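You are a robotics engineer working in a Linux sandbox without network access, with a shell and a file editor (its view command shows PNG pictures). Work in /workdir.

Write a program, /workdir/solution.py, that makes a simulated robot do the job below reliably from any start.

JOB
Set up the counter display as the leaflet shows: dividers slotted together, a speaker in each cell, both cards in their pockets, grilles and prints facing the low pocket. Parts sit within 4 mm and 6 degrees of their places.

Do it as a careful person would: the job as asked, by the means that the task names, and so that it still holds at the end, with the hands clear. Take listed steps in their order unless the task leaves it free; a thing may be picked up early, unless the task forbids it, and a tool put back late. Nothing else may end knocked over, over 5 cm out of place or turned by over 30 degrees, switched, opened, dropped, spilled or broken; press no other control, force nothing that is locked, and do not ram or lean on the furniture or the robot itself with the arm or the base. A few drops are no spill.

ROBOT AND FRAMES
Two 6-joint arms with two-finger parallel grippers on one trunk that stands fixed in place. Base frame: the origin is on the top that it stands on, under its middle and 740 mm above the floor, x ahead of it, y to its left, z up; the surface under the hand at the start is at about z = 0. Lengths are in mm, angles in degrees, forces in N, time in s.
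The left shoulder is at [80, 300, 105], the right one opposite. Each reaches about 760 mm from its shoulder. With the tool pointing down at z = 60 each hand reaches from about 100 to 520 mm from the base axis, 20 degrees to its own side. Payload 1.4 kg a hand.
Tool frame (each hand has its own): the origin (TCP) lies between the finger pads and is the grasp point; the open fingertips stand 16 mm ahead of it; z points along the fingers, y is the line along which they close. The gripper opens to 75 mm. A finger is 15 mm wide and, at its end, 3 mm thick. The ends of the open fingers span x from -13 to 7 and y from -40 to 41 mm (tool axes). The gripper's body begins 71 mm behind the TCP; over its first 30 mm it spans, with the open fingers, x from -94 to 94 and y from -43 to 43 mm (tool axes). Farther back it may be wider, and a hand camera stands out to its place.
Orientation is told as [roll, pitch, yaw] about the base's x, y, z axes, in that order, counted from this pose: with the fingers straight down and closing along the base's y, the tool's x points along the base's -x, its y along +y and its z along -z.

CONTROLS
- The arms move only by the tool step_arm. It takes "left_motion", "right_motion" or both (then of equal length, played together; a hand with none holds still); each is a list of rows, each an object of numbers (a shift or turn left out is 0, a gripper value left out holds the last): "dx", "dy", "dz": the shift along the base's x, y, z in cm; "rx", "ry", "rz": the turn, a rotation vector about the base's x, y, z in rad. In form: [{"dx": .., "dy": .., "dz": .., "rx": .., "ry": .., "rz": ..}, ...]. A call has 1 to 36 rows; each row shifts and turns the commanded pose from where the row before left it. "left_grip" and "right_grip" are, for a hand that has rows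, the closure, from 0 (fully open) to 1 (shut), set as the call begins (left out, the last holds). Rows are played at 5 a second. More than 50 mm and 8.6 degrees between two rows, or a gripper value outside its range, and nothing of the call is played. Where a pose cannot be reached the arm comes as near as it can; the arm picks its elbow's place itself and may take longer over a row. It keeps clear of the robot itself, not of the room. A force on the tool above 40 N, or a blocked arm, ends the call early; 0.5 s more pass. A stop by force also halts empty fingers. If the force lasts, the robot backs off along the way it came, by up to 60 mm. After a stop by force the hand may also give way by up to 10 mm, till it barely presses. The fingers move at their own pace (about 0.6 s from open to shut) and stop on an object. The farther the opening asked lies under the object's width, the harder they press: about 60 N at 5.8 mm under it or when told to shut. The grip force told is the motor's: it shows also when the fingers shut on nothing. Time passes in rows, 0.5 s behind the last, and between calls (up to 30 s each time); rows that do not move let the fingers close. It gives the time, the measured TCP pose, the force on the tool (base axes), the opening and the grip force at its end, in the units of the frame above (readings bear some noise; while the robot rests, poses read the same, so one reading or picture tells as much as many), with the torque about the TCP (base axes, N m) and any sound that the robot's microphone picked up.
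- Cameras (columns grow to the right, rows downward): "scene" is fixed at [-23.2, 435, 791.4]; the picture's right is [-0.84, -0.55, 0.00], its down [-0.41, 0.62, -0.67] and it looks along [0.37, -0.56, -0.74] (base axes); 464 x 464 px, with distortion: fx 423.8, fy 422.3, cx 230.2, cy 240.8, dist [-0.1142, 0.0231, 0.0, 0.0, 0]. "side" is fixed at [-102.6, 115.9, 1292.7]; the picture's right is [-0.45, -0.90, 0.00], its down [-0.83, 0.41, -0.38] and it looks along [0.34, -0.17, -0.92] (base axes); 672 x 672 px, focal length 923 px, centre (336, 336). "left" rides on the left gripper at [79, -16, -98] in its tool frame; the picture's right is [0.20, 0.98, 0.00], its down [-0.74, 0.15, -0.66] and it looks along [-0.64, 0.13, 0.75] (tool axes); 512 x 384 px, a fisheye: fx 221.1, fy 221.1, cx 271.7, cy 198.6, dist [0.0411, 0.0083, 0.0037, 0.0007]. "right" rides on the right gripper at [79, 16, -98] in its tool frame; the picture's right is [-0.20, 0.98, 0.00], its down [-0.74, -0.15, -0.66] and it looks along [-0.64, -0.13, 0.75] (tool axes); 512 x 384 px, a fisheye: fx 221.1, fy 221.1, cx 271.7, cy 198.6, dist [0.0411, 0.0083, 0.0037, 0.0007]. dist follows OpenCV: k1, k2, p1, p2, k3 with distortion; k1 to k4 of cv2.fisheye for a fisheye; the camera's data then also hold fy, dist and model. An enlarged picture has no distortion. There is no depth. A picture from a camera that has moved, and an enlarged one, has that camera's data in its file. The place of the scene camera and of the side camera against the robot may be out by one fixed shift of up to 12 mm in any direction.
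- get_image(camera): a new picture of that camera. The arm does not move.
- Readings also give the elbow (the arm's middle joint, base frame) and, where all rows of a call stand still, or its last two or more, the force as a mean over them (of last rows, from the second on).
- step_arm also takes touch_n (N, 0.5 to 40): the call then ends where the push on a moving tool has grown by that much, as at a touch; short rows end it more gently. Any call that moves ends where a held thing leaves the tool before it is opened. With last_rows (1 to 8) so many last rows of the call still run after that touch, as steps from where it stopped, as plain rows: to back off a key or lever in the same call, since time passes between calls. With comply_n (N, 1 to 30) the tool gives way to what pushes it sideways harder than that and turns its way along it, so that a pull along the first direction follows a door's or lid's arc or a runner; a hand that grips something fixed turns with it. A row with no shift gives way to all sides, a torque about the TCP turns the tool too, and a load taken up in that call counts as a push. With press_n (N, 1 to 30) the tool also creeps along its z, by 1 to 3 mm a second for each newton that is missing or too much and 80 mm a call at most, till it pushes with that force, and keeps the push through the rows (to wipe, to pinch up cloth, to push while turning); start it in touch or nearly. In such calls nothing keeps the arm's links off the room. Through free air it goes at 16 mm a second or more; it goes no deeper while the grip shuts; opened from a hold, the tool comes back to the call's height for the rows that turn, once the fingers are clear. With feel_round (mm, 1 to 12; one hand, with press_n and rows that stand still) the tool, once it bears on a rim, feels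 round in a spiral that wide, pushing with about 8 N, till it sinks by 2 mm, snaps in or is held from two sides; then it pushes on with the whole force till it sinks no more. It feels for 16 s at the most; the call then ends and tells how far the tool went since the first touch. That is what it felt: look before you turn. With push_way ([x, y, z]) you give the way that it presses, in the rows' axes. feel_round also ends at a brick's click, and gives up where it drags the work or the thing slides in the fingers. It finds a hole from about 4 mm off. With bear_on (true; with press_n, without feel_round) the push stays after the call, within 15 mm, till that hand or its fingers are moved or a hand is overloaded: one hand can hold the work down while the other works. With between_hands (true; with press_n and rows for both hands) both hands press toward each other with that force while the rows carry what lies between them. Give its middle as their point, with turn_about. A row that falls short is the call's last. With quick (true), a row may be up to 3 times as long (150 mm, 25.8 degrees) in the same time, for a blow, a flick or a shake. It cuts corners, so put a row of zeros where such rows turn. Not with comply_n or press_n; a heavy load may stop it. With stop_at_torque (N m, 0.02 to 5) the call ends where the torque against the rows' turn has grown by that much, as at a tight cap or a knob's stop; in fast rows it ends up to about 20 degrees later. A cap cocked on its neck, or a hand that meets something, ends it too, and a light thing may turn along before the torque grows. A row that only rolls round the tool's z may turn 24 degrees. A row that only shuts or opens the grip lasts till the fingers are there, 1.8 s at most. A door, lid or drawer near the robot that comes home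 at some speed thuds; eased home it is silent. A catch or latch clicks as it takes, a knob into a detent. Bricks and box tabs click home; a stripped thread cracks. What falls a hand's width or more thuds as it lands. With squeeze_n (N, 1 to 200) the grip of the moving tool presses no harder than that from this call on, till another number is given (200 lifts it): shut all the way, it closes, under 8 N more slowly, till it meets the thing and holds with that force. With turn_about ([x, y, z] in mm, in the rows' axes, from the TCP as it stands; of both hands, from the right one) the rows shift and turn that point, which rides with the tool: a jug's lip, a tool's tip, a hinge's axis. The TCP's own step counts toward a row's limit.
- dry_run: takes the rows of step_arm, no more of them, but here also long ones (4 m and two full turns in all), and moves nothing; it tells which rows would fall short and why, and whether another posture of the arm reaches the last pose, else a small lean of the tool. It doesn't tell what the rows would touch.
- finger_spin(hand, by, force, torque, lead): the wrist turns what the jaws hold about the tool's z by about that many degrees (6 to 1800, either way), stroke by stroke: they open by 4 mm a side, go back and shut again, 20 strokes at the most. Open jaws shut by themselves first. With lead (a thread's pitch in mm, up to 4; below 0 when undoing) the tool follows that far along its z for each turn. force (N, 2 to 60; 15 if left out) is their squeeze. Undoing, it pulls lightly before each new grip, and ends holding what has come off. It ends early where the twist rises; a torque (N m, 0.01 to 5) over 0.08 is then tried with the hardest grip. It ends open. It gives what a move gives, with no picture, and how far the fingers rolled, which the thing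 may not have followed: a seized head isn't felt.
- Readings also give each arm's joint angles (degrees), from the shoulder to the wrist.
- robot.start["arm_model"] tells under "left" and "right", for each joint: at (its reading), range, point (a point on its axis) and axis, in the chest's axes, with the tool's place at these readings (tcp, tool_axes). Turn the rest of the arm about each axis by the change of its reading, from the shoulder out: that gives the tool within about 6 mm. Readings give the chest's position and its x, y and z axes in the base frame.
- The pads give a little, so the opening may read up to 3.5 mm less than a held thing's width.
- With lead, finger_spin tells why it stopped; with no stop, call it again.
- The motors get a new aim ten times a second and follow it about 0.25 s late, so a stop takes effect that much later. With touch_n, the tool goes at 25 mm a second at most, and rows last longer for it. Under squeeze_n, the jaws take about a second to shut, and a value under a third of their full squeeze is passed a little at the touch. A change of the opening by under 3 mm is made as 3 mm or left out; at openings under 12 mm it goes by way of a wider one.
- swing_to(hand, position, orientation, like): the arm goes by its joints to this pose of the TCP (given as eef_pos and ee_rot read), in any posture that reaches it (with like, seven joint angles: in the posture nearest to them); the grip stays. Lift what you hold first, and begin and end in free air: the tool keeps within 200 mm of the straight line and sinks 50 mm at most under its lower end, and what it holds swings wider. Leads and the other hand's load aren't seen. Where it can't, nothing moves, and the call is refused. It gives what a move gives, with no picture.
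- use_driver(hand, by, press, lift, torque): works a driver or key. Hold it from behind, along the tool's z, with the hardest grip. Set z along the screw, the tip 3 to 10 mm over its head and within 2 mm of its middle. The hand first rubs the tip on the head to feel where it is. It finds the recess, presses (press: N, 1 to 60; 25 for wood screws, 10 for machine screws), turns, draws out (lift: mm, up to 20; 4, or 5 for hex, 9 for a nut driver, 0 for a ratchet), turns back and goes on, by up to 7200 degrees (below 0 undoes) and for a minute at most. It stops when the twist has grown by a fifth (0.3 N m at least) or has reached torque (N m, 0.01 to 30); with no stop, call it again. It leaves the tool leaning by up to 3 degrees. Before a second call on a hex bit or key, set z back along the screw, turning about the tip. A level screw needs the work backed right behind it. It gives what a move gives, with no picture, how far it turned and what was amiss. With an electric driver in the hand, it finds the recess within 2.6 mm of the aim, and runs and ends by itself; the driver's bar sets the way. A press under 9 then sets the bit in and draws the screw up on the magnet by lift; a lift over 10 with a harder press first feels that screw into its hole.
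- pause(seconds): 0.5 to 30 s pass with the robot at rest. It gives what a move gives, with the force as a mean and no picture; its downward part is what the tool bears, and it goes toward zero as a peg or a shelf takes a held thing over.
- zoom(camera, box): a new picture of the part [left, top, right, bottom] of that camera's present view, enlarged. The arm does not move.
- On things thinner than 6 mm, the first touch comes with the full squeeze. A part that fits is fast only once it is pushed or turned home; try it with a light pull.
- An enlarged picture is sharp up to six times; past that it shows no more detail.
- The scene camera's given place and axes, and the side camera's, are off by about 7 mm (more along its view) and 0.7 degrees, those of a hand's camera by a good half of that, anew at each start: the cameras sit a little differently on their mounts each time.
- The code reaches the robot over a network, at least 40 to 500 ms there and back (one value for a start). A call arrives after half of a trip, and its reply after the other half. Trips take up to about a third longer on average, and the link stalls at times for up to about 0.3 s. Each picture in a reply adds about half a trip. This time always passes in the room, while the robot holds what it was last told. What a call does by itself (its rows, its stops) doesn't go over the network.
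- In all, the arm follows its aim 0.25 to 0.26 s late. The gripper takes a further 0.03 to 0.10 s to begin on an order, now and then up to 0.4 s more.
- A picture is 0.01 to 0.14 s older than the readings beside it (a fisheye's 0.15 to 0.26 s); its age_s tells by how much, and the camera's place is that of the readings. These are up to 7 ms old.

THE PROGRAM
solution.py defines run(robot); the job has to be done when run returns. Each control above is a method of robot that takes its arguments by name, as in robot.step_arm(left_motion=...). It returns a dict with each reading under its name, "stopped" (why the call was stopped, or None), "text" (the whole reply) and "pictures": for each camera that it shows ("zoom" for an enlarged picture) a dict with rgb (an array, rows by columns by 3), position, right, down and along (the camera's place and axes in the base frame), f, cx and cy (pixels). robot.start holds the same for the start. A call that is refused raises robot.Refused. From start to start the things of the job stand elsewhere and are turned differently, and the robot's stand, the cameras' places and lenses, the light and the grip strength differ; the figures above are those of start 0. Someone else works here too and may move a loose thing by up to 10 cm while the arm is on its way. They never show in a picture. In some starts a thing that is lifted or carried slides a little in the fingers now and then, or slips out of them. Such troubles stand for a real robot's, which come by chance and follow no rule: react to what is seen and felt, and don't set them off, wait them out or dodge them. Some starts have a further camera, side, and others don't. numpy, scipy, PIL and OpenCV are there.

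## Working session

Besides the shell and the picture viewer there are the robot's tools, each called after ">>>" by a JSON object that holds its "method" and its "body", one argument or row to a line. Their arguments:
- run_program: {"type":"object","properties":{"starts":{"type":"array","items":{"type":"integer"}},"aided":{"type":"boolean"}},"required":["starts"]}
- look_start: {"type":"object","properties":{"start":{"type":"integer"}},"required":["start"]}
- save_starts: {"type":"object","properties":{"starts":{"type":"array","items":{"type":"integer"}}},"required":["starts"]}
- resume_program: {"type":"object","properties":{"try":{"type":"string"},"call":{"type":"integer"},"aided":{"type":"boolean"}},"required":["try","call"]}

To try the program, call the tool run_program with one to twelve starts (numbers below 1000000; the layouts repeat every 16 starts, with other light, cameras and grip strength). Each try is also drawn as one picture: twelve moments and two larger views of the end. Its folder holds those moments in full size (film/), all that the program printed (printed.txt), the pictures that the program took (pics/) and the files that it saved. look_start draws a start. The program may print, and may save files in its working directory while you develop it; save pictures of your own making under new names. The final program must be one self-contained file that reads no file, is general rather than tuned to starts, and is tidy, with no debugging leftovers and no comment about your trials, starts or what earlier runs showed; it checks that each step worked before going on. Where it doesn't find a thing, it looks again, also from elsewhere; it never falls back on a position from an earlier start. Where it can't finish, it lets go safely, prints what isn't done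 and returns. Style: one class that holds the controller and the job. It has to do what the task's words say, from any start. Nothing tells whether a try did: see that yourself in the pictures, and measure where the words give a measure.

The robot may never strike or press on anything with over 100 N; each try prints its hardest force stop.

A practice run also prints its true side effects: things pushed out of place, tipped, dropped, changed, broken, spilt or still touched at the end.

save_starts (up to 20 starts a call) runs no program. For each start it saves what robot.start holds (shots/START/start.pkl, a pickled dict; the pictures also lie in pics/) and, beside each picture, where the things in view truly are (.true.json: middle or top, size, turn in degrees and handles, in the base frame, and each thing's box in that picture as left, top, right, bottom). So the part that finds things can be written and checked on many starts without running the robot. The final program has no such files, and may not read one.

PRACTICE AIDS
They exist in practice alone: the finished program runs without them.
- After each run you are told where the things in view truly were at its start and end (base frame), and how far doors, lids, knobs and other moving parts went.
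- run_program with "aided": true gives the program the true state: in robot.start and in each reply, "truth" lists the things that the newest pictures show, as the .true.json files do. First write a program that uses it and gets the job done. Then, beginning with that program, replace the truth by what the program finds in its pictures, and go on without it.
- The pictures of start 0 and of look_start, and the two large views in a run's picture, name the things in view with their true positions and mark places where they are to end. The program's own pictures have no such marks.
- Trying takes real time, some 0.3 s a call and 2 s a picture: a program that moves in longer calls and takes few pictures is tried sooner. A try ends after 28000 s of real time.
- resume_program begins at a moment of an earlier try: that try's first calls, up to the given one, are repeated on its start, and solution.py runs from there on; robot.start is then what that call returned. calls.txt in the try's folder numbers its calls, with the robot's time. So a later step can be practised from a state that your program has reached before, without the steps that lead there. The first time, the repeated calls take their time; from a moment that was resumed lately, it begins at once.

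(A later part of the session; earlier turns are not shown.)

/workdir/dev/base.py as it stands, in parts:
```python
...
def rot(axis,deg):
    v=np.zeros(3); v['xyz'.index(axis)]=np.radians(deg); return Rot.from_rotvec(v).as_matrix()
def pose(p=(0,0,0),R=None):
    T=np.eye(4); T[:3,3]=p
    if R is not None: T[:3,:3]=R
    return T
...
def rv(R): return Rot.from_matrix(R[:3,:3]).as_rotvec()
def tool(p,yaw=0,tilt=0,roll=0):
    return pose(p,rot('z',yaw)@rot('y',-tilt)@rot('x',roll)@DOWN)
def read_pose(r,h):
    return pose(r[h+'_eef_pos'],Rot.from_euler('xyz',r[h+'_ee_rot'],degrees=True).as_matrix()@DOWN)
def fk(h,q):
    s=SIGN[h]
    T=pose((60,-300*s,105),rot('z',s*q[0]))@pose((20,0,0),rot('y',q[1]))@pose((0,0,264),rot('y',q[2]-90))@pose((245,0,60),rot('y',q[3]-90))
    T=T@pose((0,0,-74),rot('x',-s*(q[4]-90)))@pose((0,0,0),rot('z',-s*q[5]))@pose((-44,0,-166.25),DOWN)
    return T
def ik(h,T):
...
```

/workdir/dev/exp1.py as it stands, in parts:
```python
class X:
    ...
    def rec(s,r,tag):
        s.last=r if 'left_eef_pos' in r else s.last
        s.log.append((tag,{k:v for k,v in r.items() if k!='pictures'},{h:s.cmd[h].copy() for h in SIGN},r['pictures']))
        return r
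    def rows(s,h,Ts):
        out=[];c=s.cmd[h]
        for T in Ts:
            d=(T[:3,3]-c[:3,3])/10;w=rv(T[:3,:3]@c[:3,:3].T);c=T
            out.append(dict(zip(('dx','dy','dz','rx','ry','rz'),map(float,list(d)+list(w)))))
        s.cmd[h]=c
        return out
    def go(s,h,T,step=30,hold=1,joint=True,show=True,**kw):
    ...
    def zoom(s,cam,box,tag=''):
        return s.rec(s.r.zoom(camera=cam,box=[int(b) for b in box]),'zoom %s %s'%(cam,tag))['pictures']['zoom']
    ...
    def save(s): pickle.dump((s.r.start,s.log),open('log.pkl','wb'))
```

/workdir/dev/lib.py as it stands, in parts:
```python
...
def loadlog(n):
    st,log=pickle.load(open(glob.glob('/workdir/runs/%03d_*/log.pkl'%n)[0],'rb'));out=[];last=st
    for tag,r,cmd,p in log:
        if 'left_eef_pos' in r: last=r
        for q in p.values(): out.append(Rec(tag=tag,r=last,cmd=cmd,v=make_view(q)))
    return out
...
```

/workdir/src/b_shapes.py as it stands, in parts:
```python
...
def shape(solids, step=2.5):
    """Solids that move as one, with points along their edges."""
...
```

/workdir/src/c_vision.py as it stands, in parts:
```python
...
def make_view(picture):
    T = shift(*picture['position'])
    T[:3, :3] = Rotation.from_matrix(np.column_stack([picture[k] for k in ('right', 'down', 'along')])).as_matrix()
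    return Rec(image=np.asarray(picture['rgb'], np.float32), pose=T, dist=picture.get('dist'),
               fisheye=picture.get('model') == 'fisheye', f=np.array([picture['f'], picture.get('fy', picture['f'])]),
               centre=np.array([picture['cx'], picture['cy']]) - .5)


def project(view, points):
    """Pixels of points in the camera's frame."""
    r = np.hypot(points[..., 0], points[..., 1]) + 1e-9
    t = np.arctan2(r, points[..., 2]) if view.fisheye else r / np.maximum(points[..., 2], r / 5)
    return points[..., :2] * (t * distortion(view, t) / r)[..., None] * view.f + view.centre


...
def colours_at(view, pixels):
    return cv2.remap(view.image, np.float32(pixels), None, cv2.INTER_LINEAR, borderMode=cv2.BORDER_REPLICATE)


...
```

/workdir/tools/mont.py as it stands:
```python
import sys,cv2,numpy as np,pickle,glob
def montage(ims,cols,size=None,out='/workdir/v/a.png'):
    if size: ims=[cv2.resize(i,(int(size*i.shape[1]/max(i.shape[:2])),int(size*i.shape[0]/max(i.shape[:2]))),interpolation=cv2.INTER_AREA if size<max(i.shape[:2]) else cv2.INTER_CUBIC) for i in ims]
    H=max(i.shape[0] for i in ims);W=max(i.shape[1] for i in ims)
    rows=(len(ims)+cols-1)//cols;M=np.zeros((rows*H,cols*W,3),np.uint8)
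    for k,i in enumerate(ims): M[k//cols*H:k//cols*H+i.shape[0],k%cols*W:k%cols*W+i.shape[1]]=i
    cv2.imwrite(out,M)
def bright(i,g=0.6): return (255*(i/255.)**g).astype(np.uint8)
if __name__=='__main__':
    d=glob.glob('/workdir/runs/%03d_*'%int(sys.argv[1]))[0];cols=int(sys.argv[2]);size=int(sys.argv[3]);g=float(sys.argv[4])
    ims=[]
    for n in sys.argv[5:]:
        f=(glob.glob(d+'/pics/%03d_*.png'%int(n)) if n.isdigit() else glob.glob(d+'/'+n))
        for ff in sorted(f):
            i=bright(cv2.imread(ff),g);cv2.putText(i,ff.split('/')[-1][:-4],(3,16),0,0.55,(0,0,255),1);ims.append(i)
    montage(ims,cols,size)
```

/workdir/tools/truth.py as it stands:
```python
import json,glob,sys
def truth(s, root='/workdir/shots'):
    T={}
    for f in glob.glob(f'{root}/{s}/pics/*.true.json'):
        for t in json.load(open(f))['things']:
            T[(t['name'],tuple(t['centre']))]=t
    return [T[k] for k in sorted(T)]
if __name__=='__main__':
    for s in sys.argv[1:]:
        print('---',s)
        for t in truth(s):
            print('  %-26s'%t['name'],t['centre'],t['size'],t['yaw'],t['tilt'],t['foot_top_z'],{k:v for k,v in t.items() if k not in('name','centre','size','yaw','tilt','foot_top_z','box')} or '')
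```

View /workdir/v/a.png

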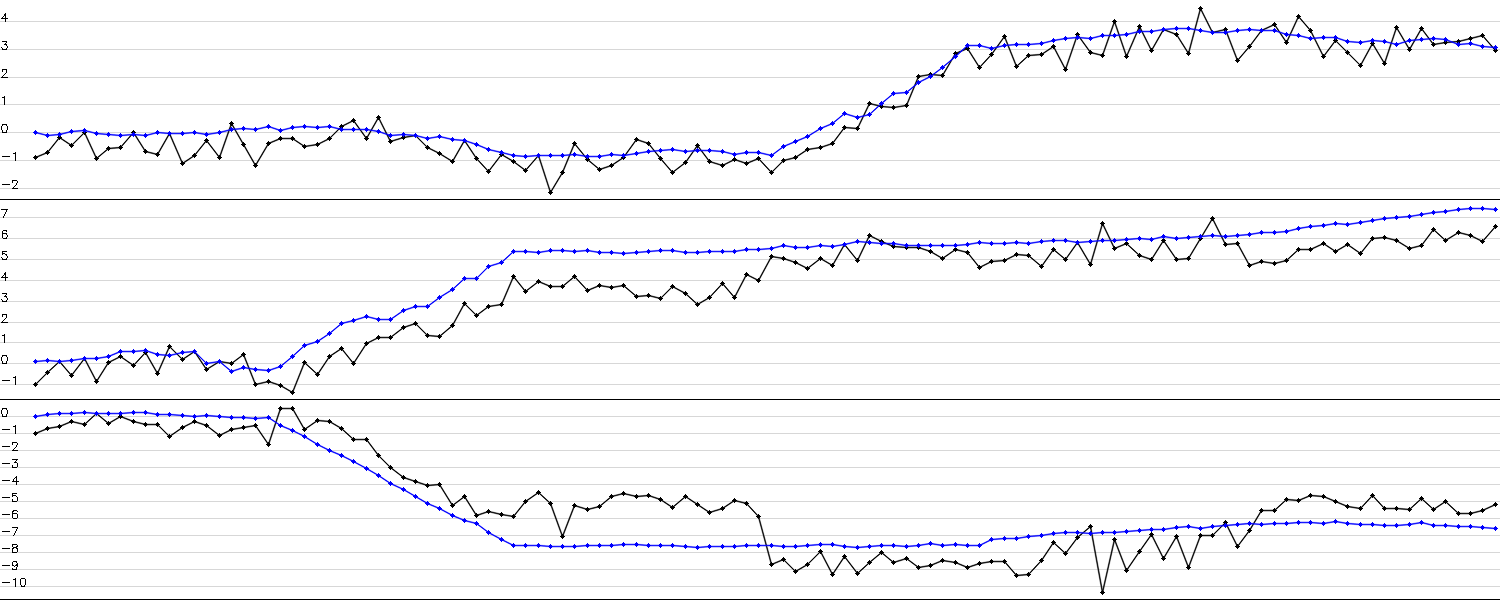

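```bash
cd /workdir
python3 - <<'EOF'
s=open('/workdir/dev/exp1.py').read()
s=s.replace("d=(T[:3,3]-c[:3,3])/10;w=rv(T[:3,:3]@c[:3,:3].T);c=T","d=np.round((T[:3,3]-c[:3,3])/10,2);w=np.round(rv(T[:3,:3]@c[:3,:3].T),4);c=pose(c[:3,3]+d*10,Rot.from_rotvec(w).as_matrix()@c[:3,:3])")
open('/workdir/dev/exp1.py','w').write(s)
EOF
cat > dev/run5.py <<'EOF'
def run(robot):
    x=X(robot);h='right';rng=np.random.default_rng(0);band=np.array([.2,.55,.45,.3,.3,.3])
    def play(qs,tag,**kw): return x.rec(robot.step_arm(right_motion=x.rows(h,[fk(h,q) for q in qs]),**kw),tag)
    def err(T):
        M=read_pose(x.last,h);return np.r_[M[:3,3]-T[:3,3],np.degrees(rv(M[:3,:3]@T[:3,:3].T))]
    def qm(): return ik(h,read_pose(x.last,h))
    try:
        x.go(h,tool((330,-250,200),10,20),show=False)
        T0=tool((300,-50,90),10,0);x.go(h,T0,hold=0)
        pre=np.array([1,0,0,0,1.5,1.5])
        for name,n in (('fast',2),('mid',5),('slow',14)):
            E=[]
            for k in range(14):
                T=pose(rng.uniform(-.5,.5,3))@T0;up=lambda z:ik(h,pose((0,0,z))@T)
                play([up(25)-pre]*2+[up(12)]+[up(12-12*(i+1)/n) for i in range(n)],name);E.append(err(T))
            print(name,np.mean(E,0),np.std(E,0))
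        for name in ('integral','band','kick','buzz'):
            E=[]
            for k in range(7):
                T=pose(rng.uniform(-3,3,3),rot('z',rng.uniform(-.3,.3)))@T0;t=ik(h,T);x.go(h,pose((0,0,20))@T,show=False,hold=0);x.go(h,T,show=False,hold=0);row=[]
                for i in range(8):
                    e=t-qm();s=np.sign(e)*(np.abs(e)>.07);c=ik(h,x.cmd[h])
                    if name=='integral': play([c+e],name)
                    if name=='band': play([t+s*band],name)
                    if name=='kick': play([t+s*band*1.4,t+s*band*.5],name)
                    if name=='buzz':
                        c=t if i==0 else c+.6*e
                        play([c+(-1)**j*band*(2-j*.15) for j in range(10)]+[c],name)
                    row.append(err(T))
                E.append(row)
            E=np.array(E);print(name,'xy',np.sqrt((E[...,:2]**2).mean((0,2))),'z',np.sqrt((E[...,2]**2).mean(0)),'rot',np.sqrt((E[...,3:]**2).mean((0,2))))
    finally: x.save()
EOF
cat dev/base.py dev/exp1.py dev/run5.py > solution.py
```

```text
(no output)
```

>>> {"method": "run_program", "body": {
  "starts": [0]
}}

```text
start 0: the program ran to its end; ended at 540 s after 324 calls; force stops 0; side effects: none; picture: runs/010_start0/film.png
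truly, at the start (base frame, mm): blue display tray middle [246.0, -109.0, 21.0], turned 6.0 degrees; long divider middle [365.0, -356.0, 21.0], turned -180.0 degrees; short divider middle [436.0, -292.0, 21.0], turned -180.0 degrees; short divider middle [294.0, -292.0, 21.0], turned -180.0 degrees; small red speaker middle [441.0, -190.0, 34.0], turned -144.0 degrees; small red speaker middle [449.0, -83.0, 34.0], turned -91.0 degrees; small yellow speaker middle [530.0, 142.0, 34.0], turned 10.0 degrees; small yellow speaker middle [451.0, 17.0, 34.0], turned -70.0 degrees; small blue speaker middle [192.0, 78.0, 34.0], turned -34.0 degrees; small blue speaker middle [342.0, 51.0, 34.0], turned -119.0 degrees; header card middle [365.0, -388.0, 74.0], turned -180.0 degrees; price card middle [300.0, -324.0, 24.0], turned -180.0 degrees; circuit board middle [375.0, -495.0, 22.0], turned -93.0 degrees; leaflet middle [629.0, -142.0, 133.0], turned -91.0 degrees; battery pack middle [245.0, -500.0, 8.0], turned -86.0 degrees; white battery clip middle [305.0, -535.0, 7.0], turned -90.0 degrees
truly, at the end (base frame, mm): blue display tray middle [246.0, -109.0, 21.0], turned 6.0 degrees; long divider middle [365.0, -356.0, 21.0], turned -180.0 degrees; short divider middle [436.0, -292.0, 21.0], turned -180.0 degrees; short divider middle [294.0, -292.0, 21.0], turned -180.0 degrees; small red speaker middle [441.0, -190.0, 34.0], turned -144.0 degrees; small red speaker middle [449.0, -83.0, 34.0], turned -91.0 degrees; small yellow speaker middle [530.0, 142.0, 34.0], turned 10.0 degrees; small yellow speaker middle [451.0, 17.0, 34.0], turned -70.0 degrees; small blue speaker middle [192.0, 78.0, 34.0], turned -34.0 degrees; small blue speaker middle [342.0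, 51.0, 34.0], turned -119.0 degrees; header card middle [365.0, -388.0, 74.0], turned -180.0 degrees; price card middle [300.0, -324.0, 24.0], turned -180.0 degrees; leaflet middle [629.0, -142.0, 133.0], turned -91.0 degrees; leaflet middle [499.0, 720.0, 133.0], turned -90.0 degrees
4.2 r cmd [300. -50.  90.] err [-2.7 -4.1  1.6] [-0.13  0.18  0.2 ] dq [-0.17 -0.89  0.94  0.17 -0.02 -0.38] F [-4.9, -5.6, -2.8]  
fast [ 0.71 -0.16  4.12  0.54  0.    0.18] [0.36 0.37 0.77 0.07 0.13 0.09]
mid [ 0.65 -0.22  2.65  0.35  0.11  0.15] [0.33 0.34 0.66 0.07 0.07 0.1 ]
slow [ 0.49 -0.14  2.    0.3   0.12  0.15] [0.33 0.45 0.77 0.11 0.1  0.07]
integral xy [0.48 0.46 0.55 0.33 0.63 0.69 0.63 0.31] z [1.16 1.41 1.25 0.72 0.31 0.67 1.02 1.03] rot [0.14 0.17 0.16 0.1  0.13 0.17 0.13 0.11]
band xy [0.45 0.7  0.65 0.54 0.71 0.67 0.63 0.65] z [1.   0.77 0.48 0.64 0.38 0.4  0.45 0.32] rot [0.15 0.16 0.17 0.14 0.16 0.16 0.15 0.15]
kick xy [0.5  0.53 0.52 0.65 0.7  0.76 0.51 0.62] z [1.23 1.05 0.64 0.52 0.45 0.27 0.69 0.52] rot [0.19 0.17 0.13 0.15 0.16 0.15 0.09 0.14]
buzz xy [0.68 0.39 0.5  0.67 0.62 0.49 0.38 0.62] z [0.8  0.85 0.71 0.42 0.63 0.66 0.84 0.51] rot [0.26 0.13 0.11 0.19 0.14 0.12 0.14 0.14]
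```

```bash
cd /workdir
python3 - <<'EOF'
exec(open('/workdir/dev/lib.py').read())
L=loadlog(6);print([(i,o.tag) for i,o in enumerate(L[:8])]);L5=loadlog(5);print([(i,o.tag[5:]) for i,o in enumerate(L5) if 'tray' not in o.tag])
montage([bright(L[i].v.image[:,:,::-1],.5) for i in (0,2,4)],3,620)
EOF
```

```text
[(0, 'zoom scene hand'), (1, 'zoom scene finger'), (2, 'zoom scene hand'), (3, 'zoom scene finger'), (4, 'zoom scene hand'), (5, 'zoom scene finger'), (6, 'img left grip'), (7, 'zoom left grip')]
[(6, 'side rack'), (13, 'scene rack'), (14, 'scene hand'), (15, 'eft '), (16, 'left '), (17, 'eft '), (18, 'left '), (19, 'eft '), (20, 'left '), (21, 'eft '), (22, 'left '), (23, 'eft '), (24, 'left '), (25, 'scene hand'), (26, 'eft '), (27, 'left ')]
```

View /workdir/v/a.png

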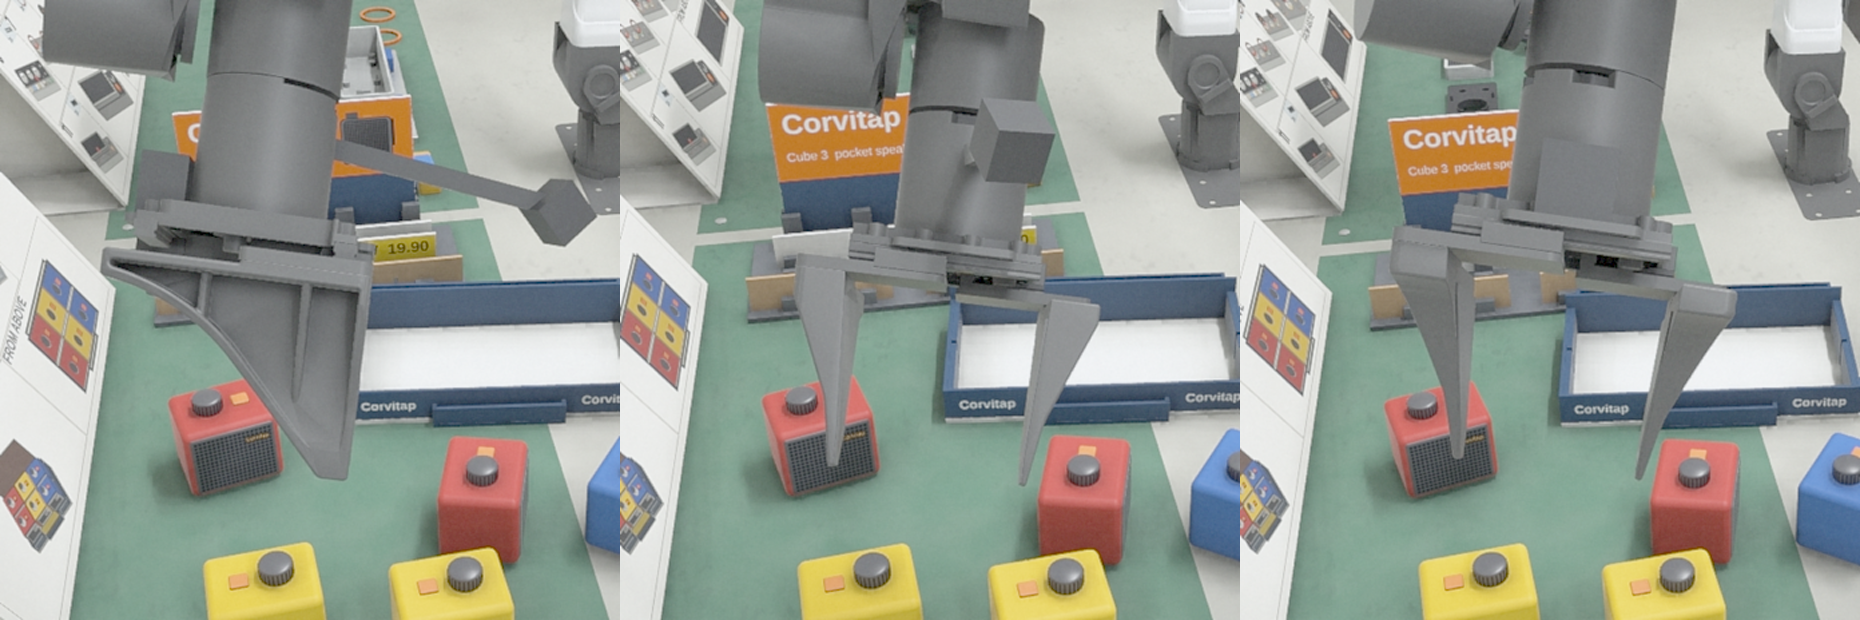

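```bash
cd /workdir
python3 - <<'EOF'
exec(open('/workdir/dev/lib.py').read())
from truth import truth
import os
rows=[];ims=[]
for s in sorted(int(d) for d in os.listdir('shots')):
    st=pickle.load(open(f'shots/{s}/start.pkl','rb'))
    for c in ('left','right'):
        im=st['pictures'][c]['rgb'].astype(float);m=im.mean(2);ch=im.max(2)-im.min(2)
        w=np.median(im[(m>np.percentile(m,75))&(ch<.25*m)],0);fing=np.median(im[300:340,150:200].reshape(-1,3),0)
        rows.append(np.r_[m.mean(),w,fing])
    if s<16: ims.append(st['pictures']['left']['rgb'][:,:,::-1])
R=np.array(rows);print('mean, white, finger');print(R.min(0),np.median(R,0),R.max(0),sep='\n');L=np.log(R[:,1:4]);L-=L.mean(1,keepdims=True);print('cast',L.mean(0),L.std(0),L.min(0),L.max(0))
montage(ims,4,440)
EOF
```

```text
mean, white, finger
[ 65.12 147.   141.   129.    34.    33.    29.  ]
[ 96.91 182.5  179.   165.5   50.    49.5   46.  ]
[130.89 254.   253.   238.    82.    83.    80.  ]
cast [ 0.03  0.02 -0.06] [0.03 0.01 0.03] [-0.04  0.01 -0.14] [0.09 0.06 0.02]
```

View /workdir/v/a.png

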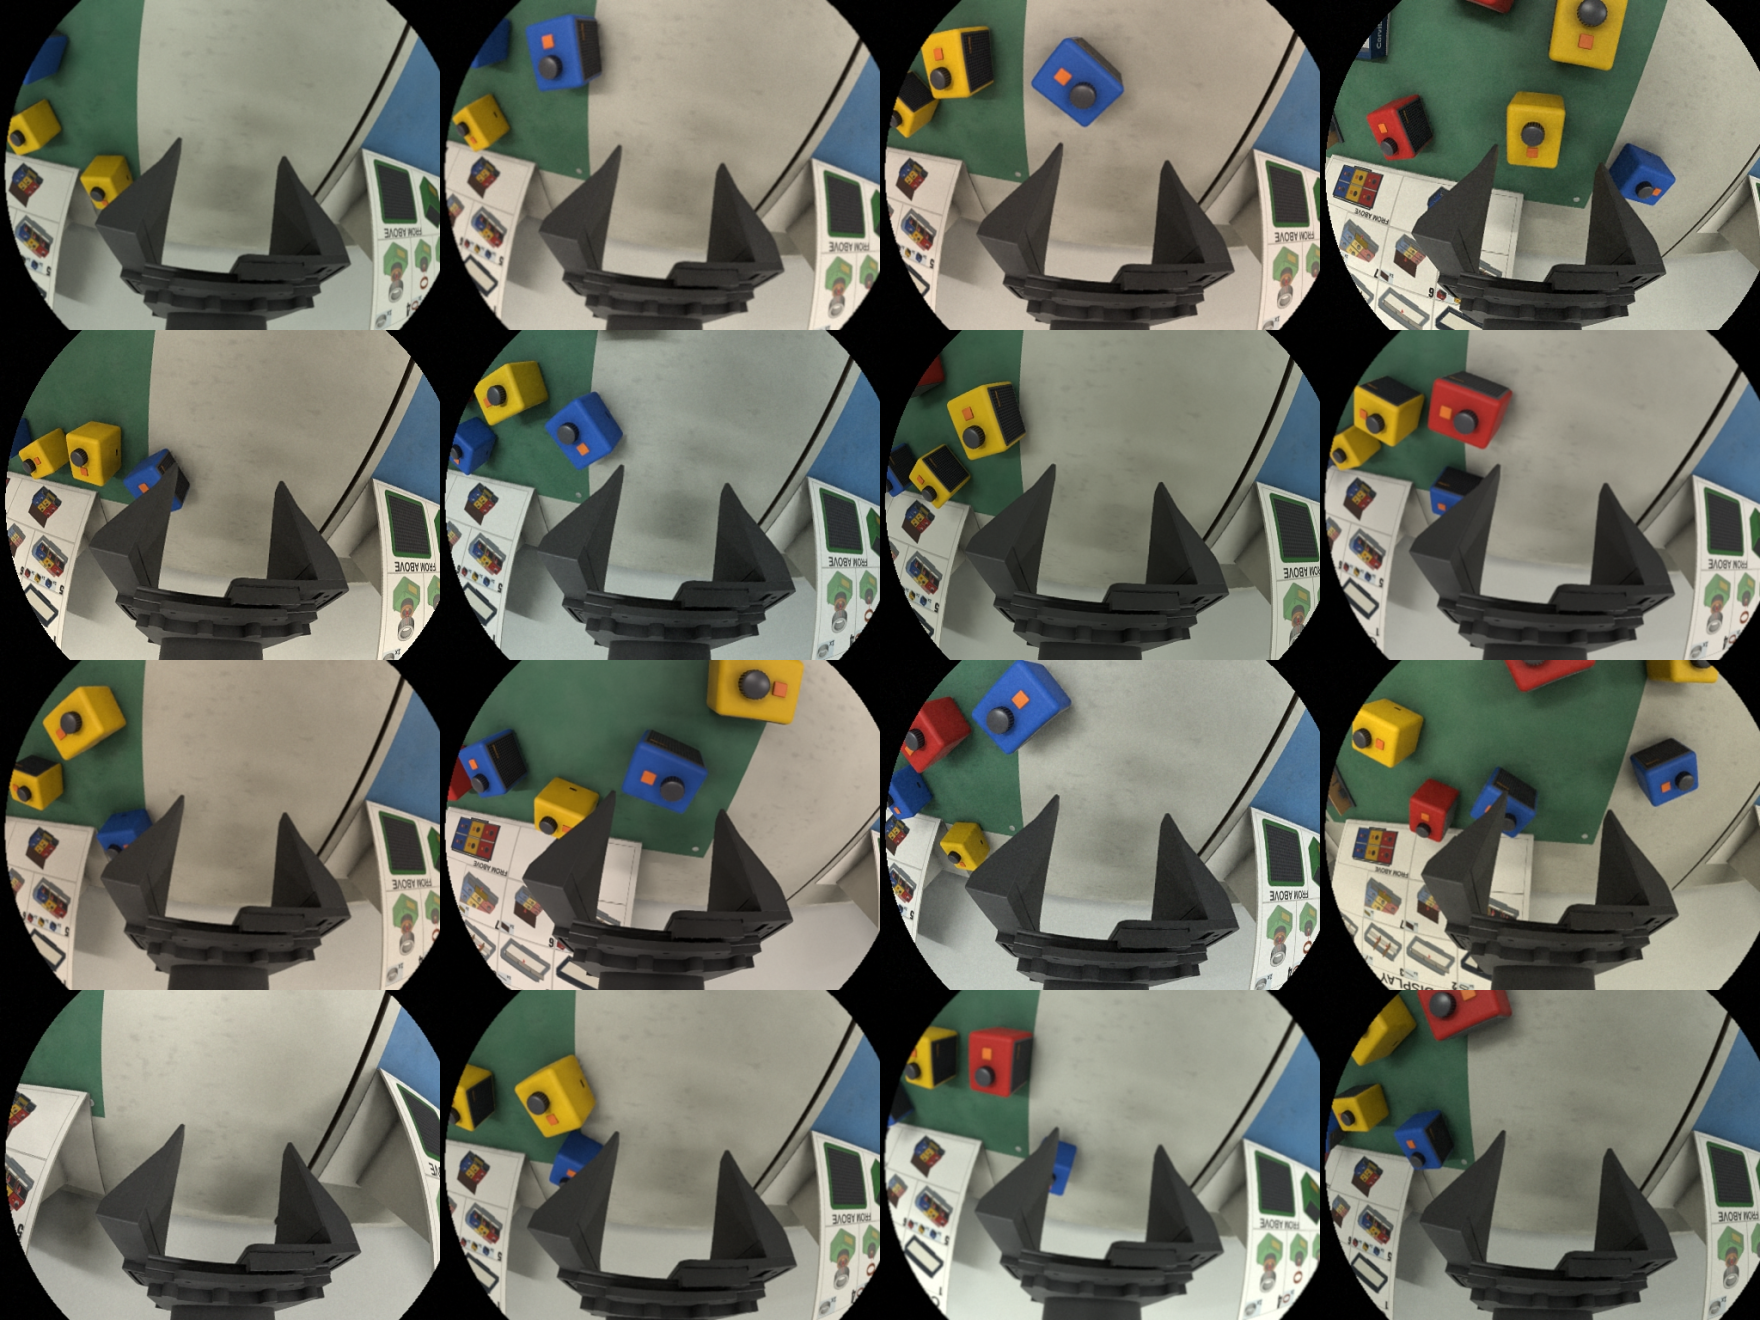

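```bash
cd /workdir; cat > src/a_geom.py <<'EOF'
"""Sets up the counter display: dividers, speakers and cards go into the tray as the leaflet shows.

The arms' readings are degrees off, and the slots leave half a millimetre a side. So every move is
steered by the cameras: solid models are fitted to the edges in their pictures, and one Kalman
filter keeps the arms' errors and the places of all things. A planner picks grasps that serve both
ends of a move and, where there is none, adds a stop on the table or a pass from hand to hand.

Lengths are in mm and angles in degrees. A pose is a 4 x 4 matrix; most helpers also take stacks.
"""
import itertools
from types import SimpleNamespace as Rec

import cv2
import numpy as np
from scipy.ndimage import gaussian_filter1d
from scipy.spatial import ConvexHull
from scipy.spatial.transform import Rotation

norm = np.linalg.norm


# ---------------------------------------------------------------- poses

EYE = np.eye(4)


def shift(x=0., y=0., z=0.):
    T = np.tile(EYE, np.broadcast(x, y, z).shape + (1, 1))
    T[..., 0, 3], T[..., 1, 3], T[..., 2, 3] = x, y, z
    return T


def turn(axis, angle):
    i, j = {'x': (1, 2), 'y': (2, 0), 'z': (0, 1)}[axis]
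    T = np.tile(EYE, np.shape(angle) + (1, 1))
    T[..., i, i] = T[..., j, j] = np.cos(np.radians(angle))
    T[..., j, i] = np.sin(np.radians(angle))
    T[..., i, j] = -T[..., j, i]
    return T


def frame(x, y, z, origin):
    T = shift(*origin)
    T[:3, :3] = Rotation.from_matrix(np.column_stack([x, y, z])).as_matrix()
    return T


inv = np.linalg.inv


def apply(T, points):
    points = np.asarray(points, float)
    if points.ndim == 1:
        return T[..., :3, :3] @ points + T[..., :3, 3]
    return points @ np.swapaxes(T[..., :3, :3], -1, -2) + T[..., None, :3, 3]


def twist(v):
    """The pose of a shift v[:3] and a rotation vector v[3:]."""
    v = np.array(v, float)
    T = shift(v[..., 0], v[..., 1], v[..., 2])
    T[..., :3, :3] = Rotation.from_rotvec(v[..., 3:], degrees=True).as_matrix()
    return T


def untwist(T):
    return np.concatenate([T[..., :3, 3], Rotation.from_matrix(T[..., :3, :3]).as_rotvec(degrees=True)], -1)


def adjoint(T):
    """Takes a small twist from a frame to the one that it stands in."""
    A = np.zeros((6, 6))
    A[:3, :3] = A[3:, 3:] = T[:3, :3]
    A[:3, 3:] = np.radians(np.cross(T[:3, 3], T[:3, :3].T).T)
    return A


def angle_between(A, B):
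    return np.degrees(np.arccos(np.clip(((A[..., :3, :3] * B[..., :3, :3]).sum((-1, -2)) - 1) / 2, -1, 1)))


# ---------------------------------------------------------------- the arms

SIDE = {'right': 1, 'left': -1}
OTHER = {'left': 'right', 'right': 'left'}
DOWN = np.diag([-1., 1., -1., 1.])
JOINT_MIN = np.array([-148, -88, 2, -88, 2, -118.])
JOINT_MAX = np.array([173, 118, 175, 88, 178, 118.])


def links(hand, q):
    """The frames of the six links and of the tool."""
    s, q = SIDE[hand], np.moveaxis(q, -1, 0)
    steps = (shift(60, -300 * s, 105) @ turn('z', s * q[0]), shift(20) @ turn('y', q[1]),
             shift(z=264) @ turn('y', q[2] - 90), shift(245, 0, 60) @ turn('y', q[3] - 90),
             shift(z=-74) @ turn('x', s * (90 - q[4])), turn('z', -s * q[5]), shift(-44, 0, -166.25) @ DOWN)
    return list(itertools.accumulate(steps, np.matmul))


def fk(hand, q):
    return links(hand, q)[-1]


def ik(hand, T):
    """The joint angles for a tool pose; not numbers where it is too far."""
    s = SIDE[hand]
    x, y, z = np.moveaxis(apply(T, (-44, 0, -166.25)) - (60, -300 * s, 105), -1, 0)
    swing = np.degrees(np.arctan2(y, x))
    M = turn('z', -swing) @ T @ DOWN
    pitch, roll = np.arctan2(M[..., 0, 2], M[..., 2, 2]), -np.arcsin(np.clip(M[..., 1, 2], -1, 1))
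    spin = np.arctan2(M[..., 1, 0], M[..., 1, 1])
    r, z = np.hypot(x, y) - 20 + 74 * np.sin(pitch), z + 74 * np.cos(pitch)
    d, upper, fore = np.hypot(r, z), 264., np.hypot(245, 60)
    with np.errstate(invalid='ignore'):
        shoulder = np.arctan2(r, z) - np.arccos((upper ** 2 + d ** 2 - fore ** 2) / (2 * upper * d))
        elbow = np.pi - np.arccos((upper ** 2 + fore ** 2 - d ** 2) / (2 * upper * fore)) + np.arctan2(60, 245)
    angles = (s * np.radians(swing), shoulder, elbow, pitch - shoulder - elbow + np.pi, np.pi / 2 - s * roll, -s * spin)
    return np.degrees(np.stack(angles, -1))


def joint_room(q):
    """Degrees left to the nearest joint stop, or to the stretched elbow."""
    room = np.minimum(np.minimum(q - JOINT_MIN, JOINT_MAX - q).min(-1), (q[..., 2] - 22) / 2)
    return np.nan_to_num(room, nan=-99)


def looking(hand, bearing, reach, height, tilt, spin=0):
    """A tool pose about the arm's own base; bearing counts towards the other arm, tilt outwards."""
    s = SIDE[hand]
    return shift(60, -300 * s) @ turn('z', s * bearing) @ shift(reach, 0, height) @ turn('y', -tilt) @ turn('z', s * spin) @ DOWN


EOF
python3 - <<'EOF'
exec(open('/workdir/dev/lib.py').read())
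from truth import truth
st=pickle.load(open('runs/002_start9/log.pkl','rb')) if glob.glob('runs/002_start9/log.pkl') else None
import json
for f in sorted(glob.glob('runs/002_start9/pics/*zoom.json'))[:30]:
    j=json.load(open(f));print(f[-13:-5],j['position'],round(j['f']),end=' | ')
print()
for s in (0,9,12):
    for f in glob.glob(f'shots/{s}/pics/*.true.json'):
        print(s,f[-16:],[(t['centre'],t['yaw']) for t in json.load(open(f))['things'] if t['name']=='leaflet'])
EOF
python3 tools/mont.py 2 5 300 1 "pics/*zoom.png"
```

```text
001_zoom [-70.5, 178.9, 1297.7] 1772 | 002_zoom [-70.5, 178.9, 1297.7] 4431 | 003_zoom [-70.5, 178.9, 1297.7] 4431 | 004_zoom [-70.5, 178.9, 1297.7] 4431 | 005_zoom [-70.5, 178.9, 1297.7] 4431 | 006_zoom [-70.5, 178.9, 1297.7] 4431 | 007_zoom [-70.5, 178.9, 1297.7] 3265 | 008_zoom [-70.5, 178.9, 1297.7] 2820 | 009_zoom [-70.5, 178.9, 1297.7] 10339 | 010_zoom [321.3, -280.3, 220.5] 452 | 
0 0_side.true.json [([629.0, -142.0, 133.0], -91.0)]
0 _scene.true.json [([629.0, -142.0, 133.0], -91.0)]
0 _right.true.json [([629.0, -142.0, 133.0], -91.0)]
0 0_left.true.json [([629.0, -142.0, 133.0], -91.0)]
9 0_side.true.json []
9 _scene.true.json []
9 _right.true.json []
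9 0_left.true.json []
12 0_side.true.json [([501.0, -100.0, 133.0], -93.0)]
12 _scene.true.json [([501.0, -100.0, 133.0], -93.0)]
12 _right.true.json [([501.0, -100.0, 133.0], -93.0)]
12 0_left.true.json [([501.0, -100.0, 133.0], -93.0)]
```

View /workdir/v/a.png

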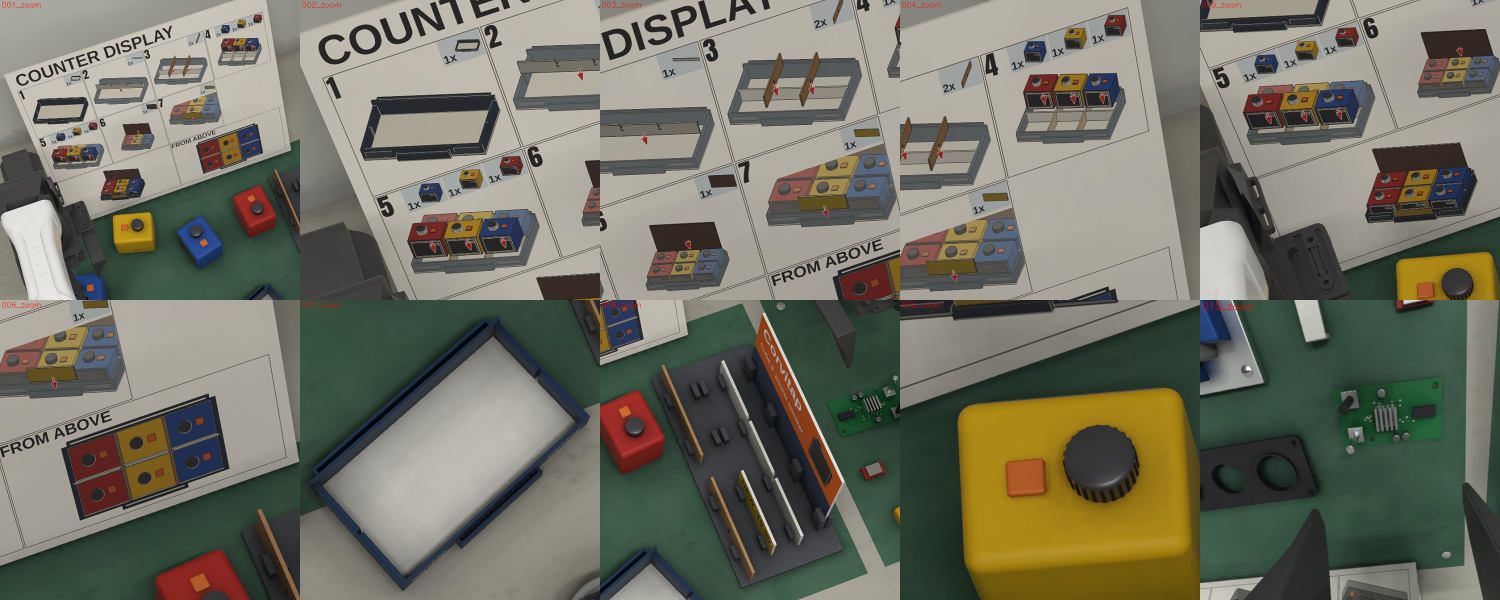

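```bash
cd /workdir; python3 - <<'EOF'
exec(open('/workdir/dev/lib.py').read())
from scipy.optimize import least_squares
st=pickle.load(open('shots/0/start.pkl','rb'));v=make_view(st['pictures']['side'])
px=np.array([(101,132),(385,31),(411,221),(173,307.)])
def P(x): return inv(v.pose)@shift(x[0],x[1])@turn('z',-91)@turn('x',-x[2])
def pts(x): return np.array([(-210,0,265/np.cos(np.radians(x[2]))),(210,0,265/np.cos(np.radians(x[2]))),(210,0,0),(-210,0,0)])
o=least_squares(lambda x:(project(v,apply(P(x),pts(x)))-px)[[0,1,3]].ravel(),[532,-142,27]);print(o.x,o.fun,pts(o.x)[0])
g=np.stack(np.meshgrid(np.arange(-230,230,.5),np.arange(320,-20,-.5)),-1);im=colours_at(v,project(v,apply(P(o.x),np.stack([g[...,0],0*g[...,0],g[...,1]],-1))))[:,:,::-1].astype(np.uint8).copy()
for x in range(-200,201,50): cv2.line(im,(2*(x+230),0),(2*(x+230),680),(0,200,0));cv2.putText(im,str(x),(2*(x+230),12),0,.4,(0,0,255))
for z in range(0,301,50): cv2.line(im,(0,2*(320-z)),(920,2*(320-z)),(0,200,0));cv2.putText(im,str(z),(0,2*(320-z)),0,.4,(0,0,255))
cv2.imwrite('v/a.png',im)
EOF
```

```text
[ 526.84 -131.48   28.3 ] [ 0.03  3.73 -0.35 -3.96  0.36 -0.16] [-210.      0.    300.97]
```

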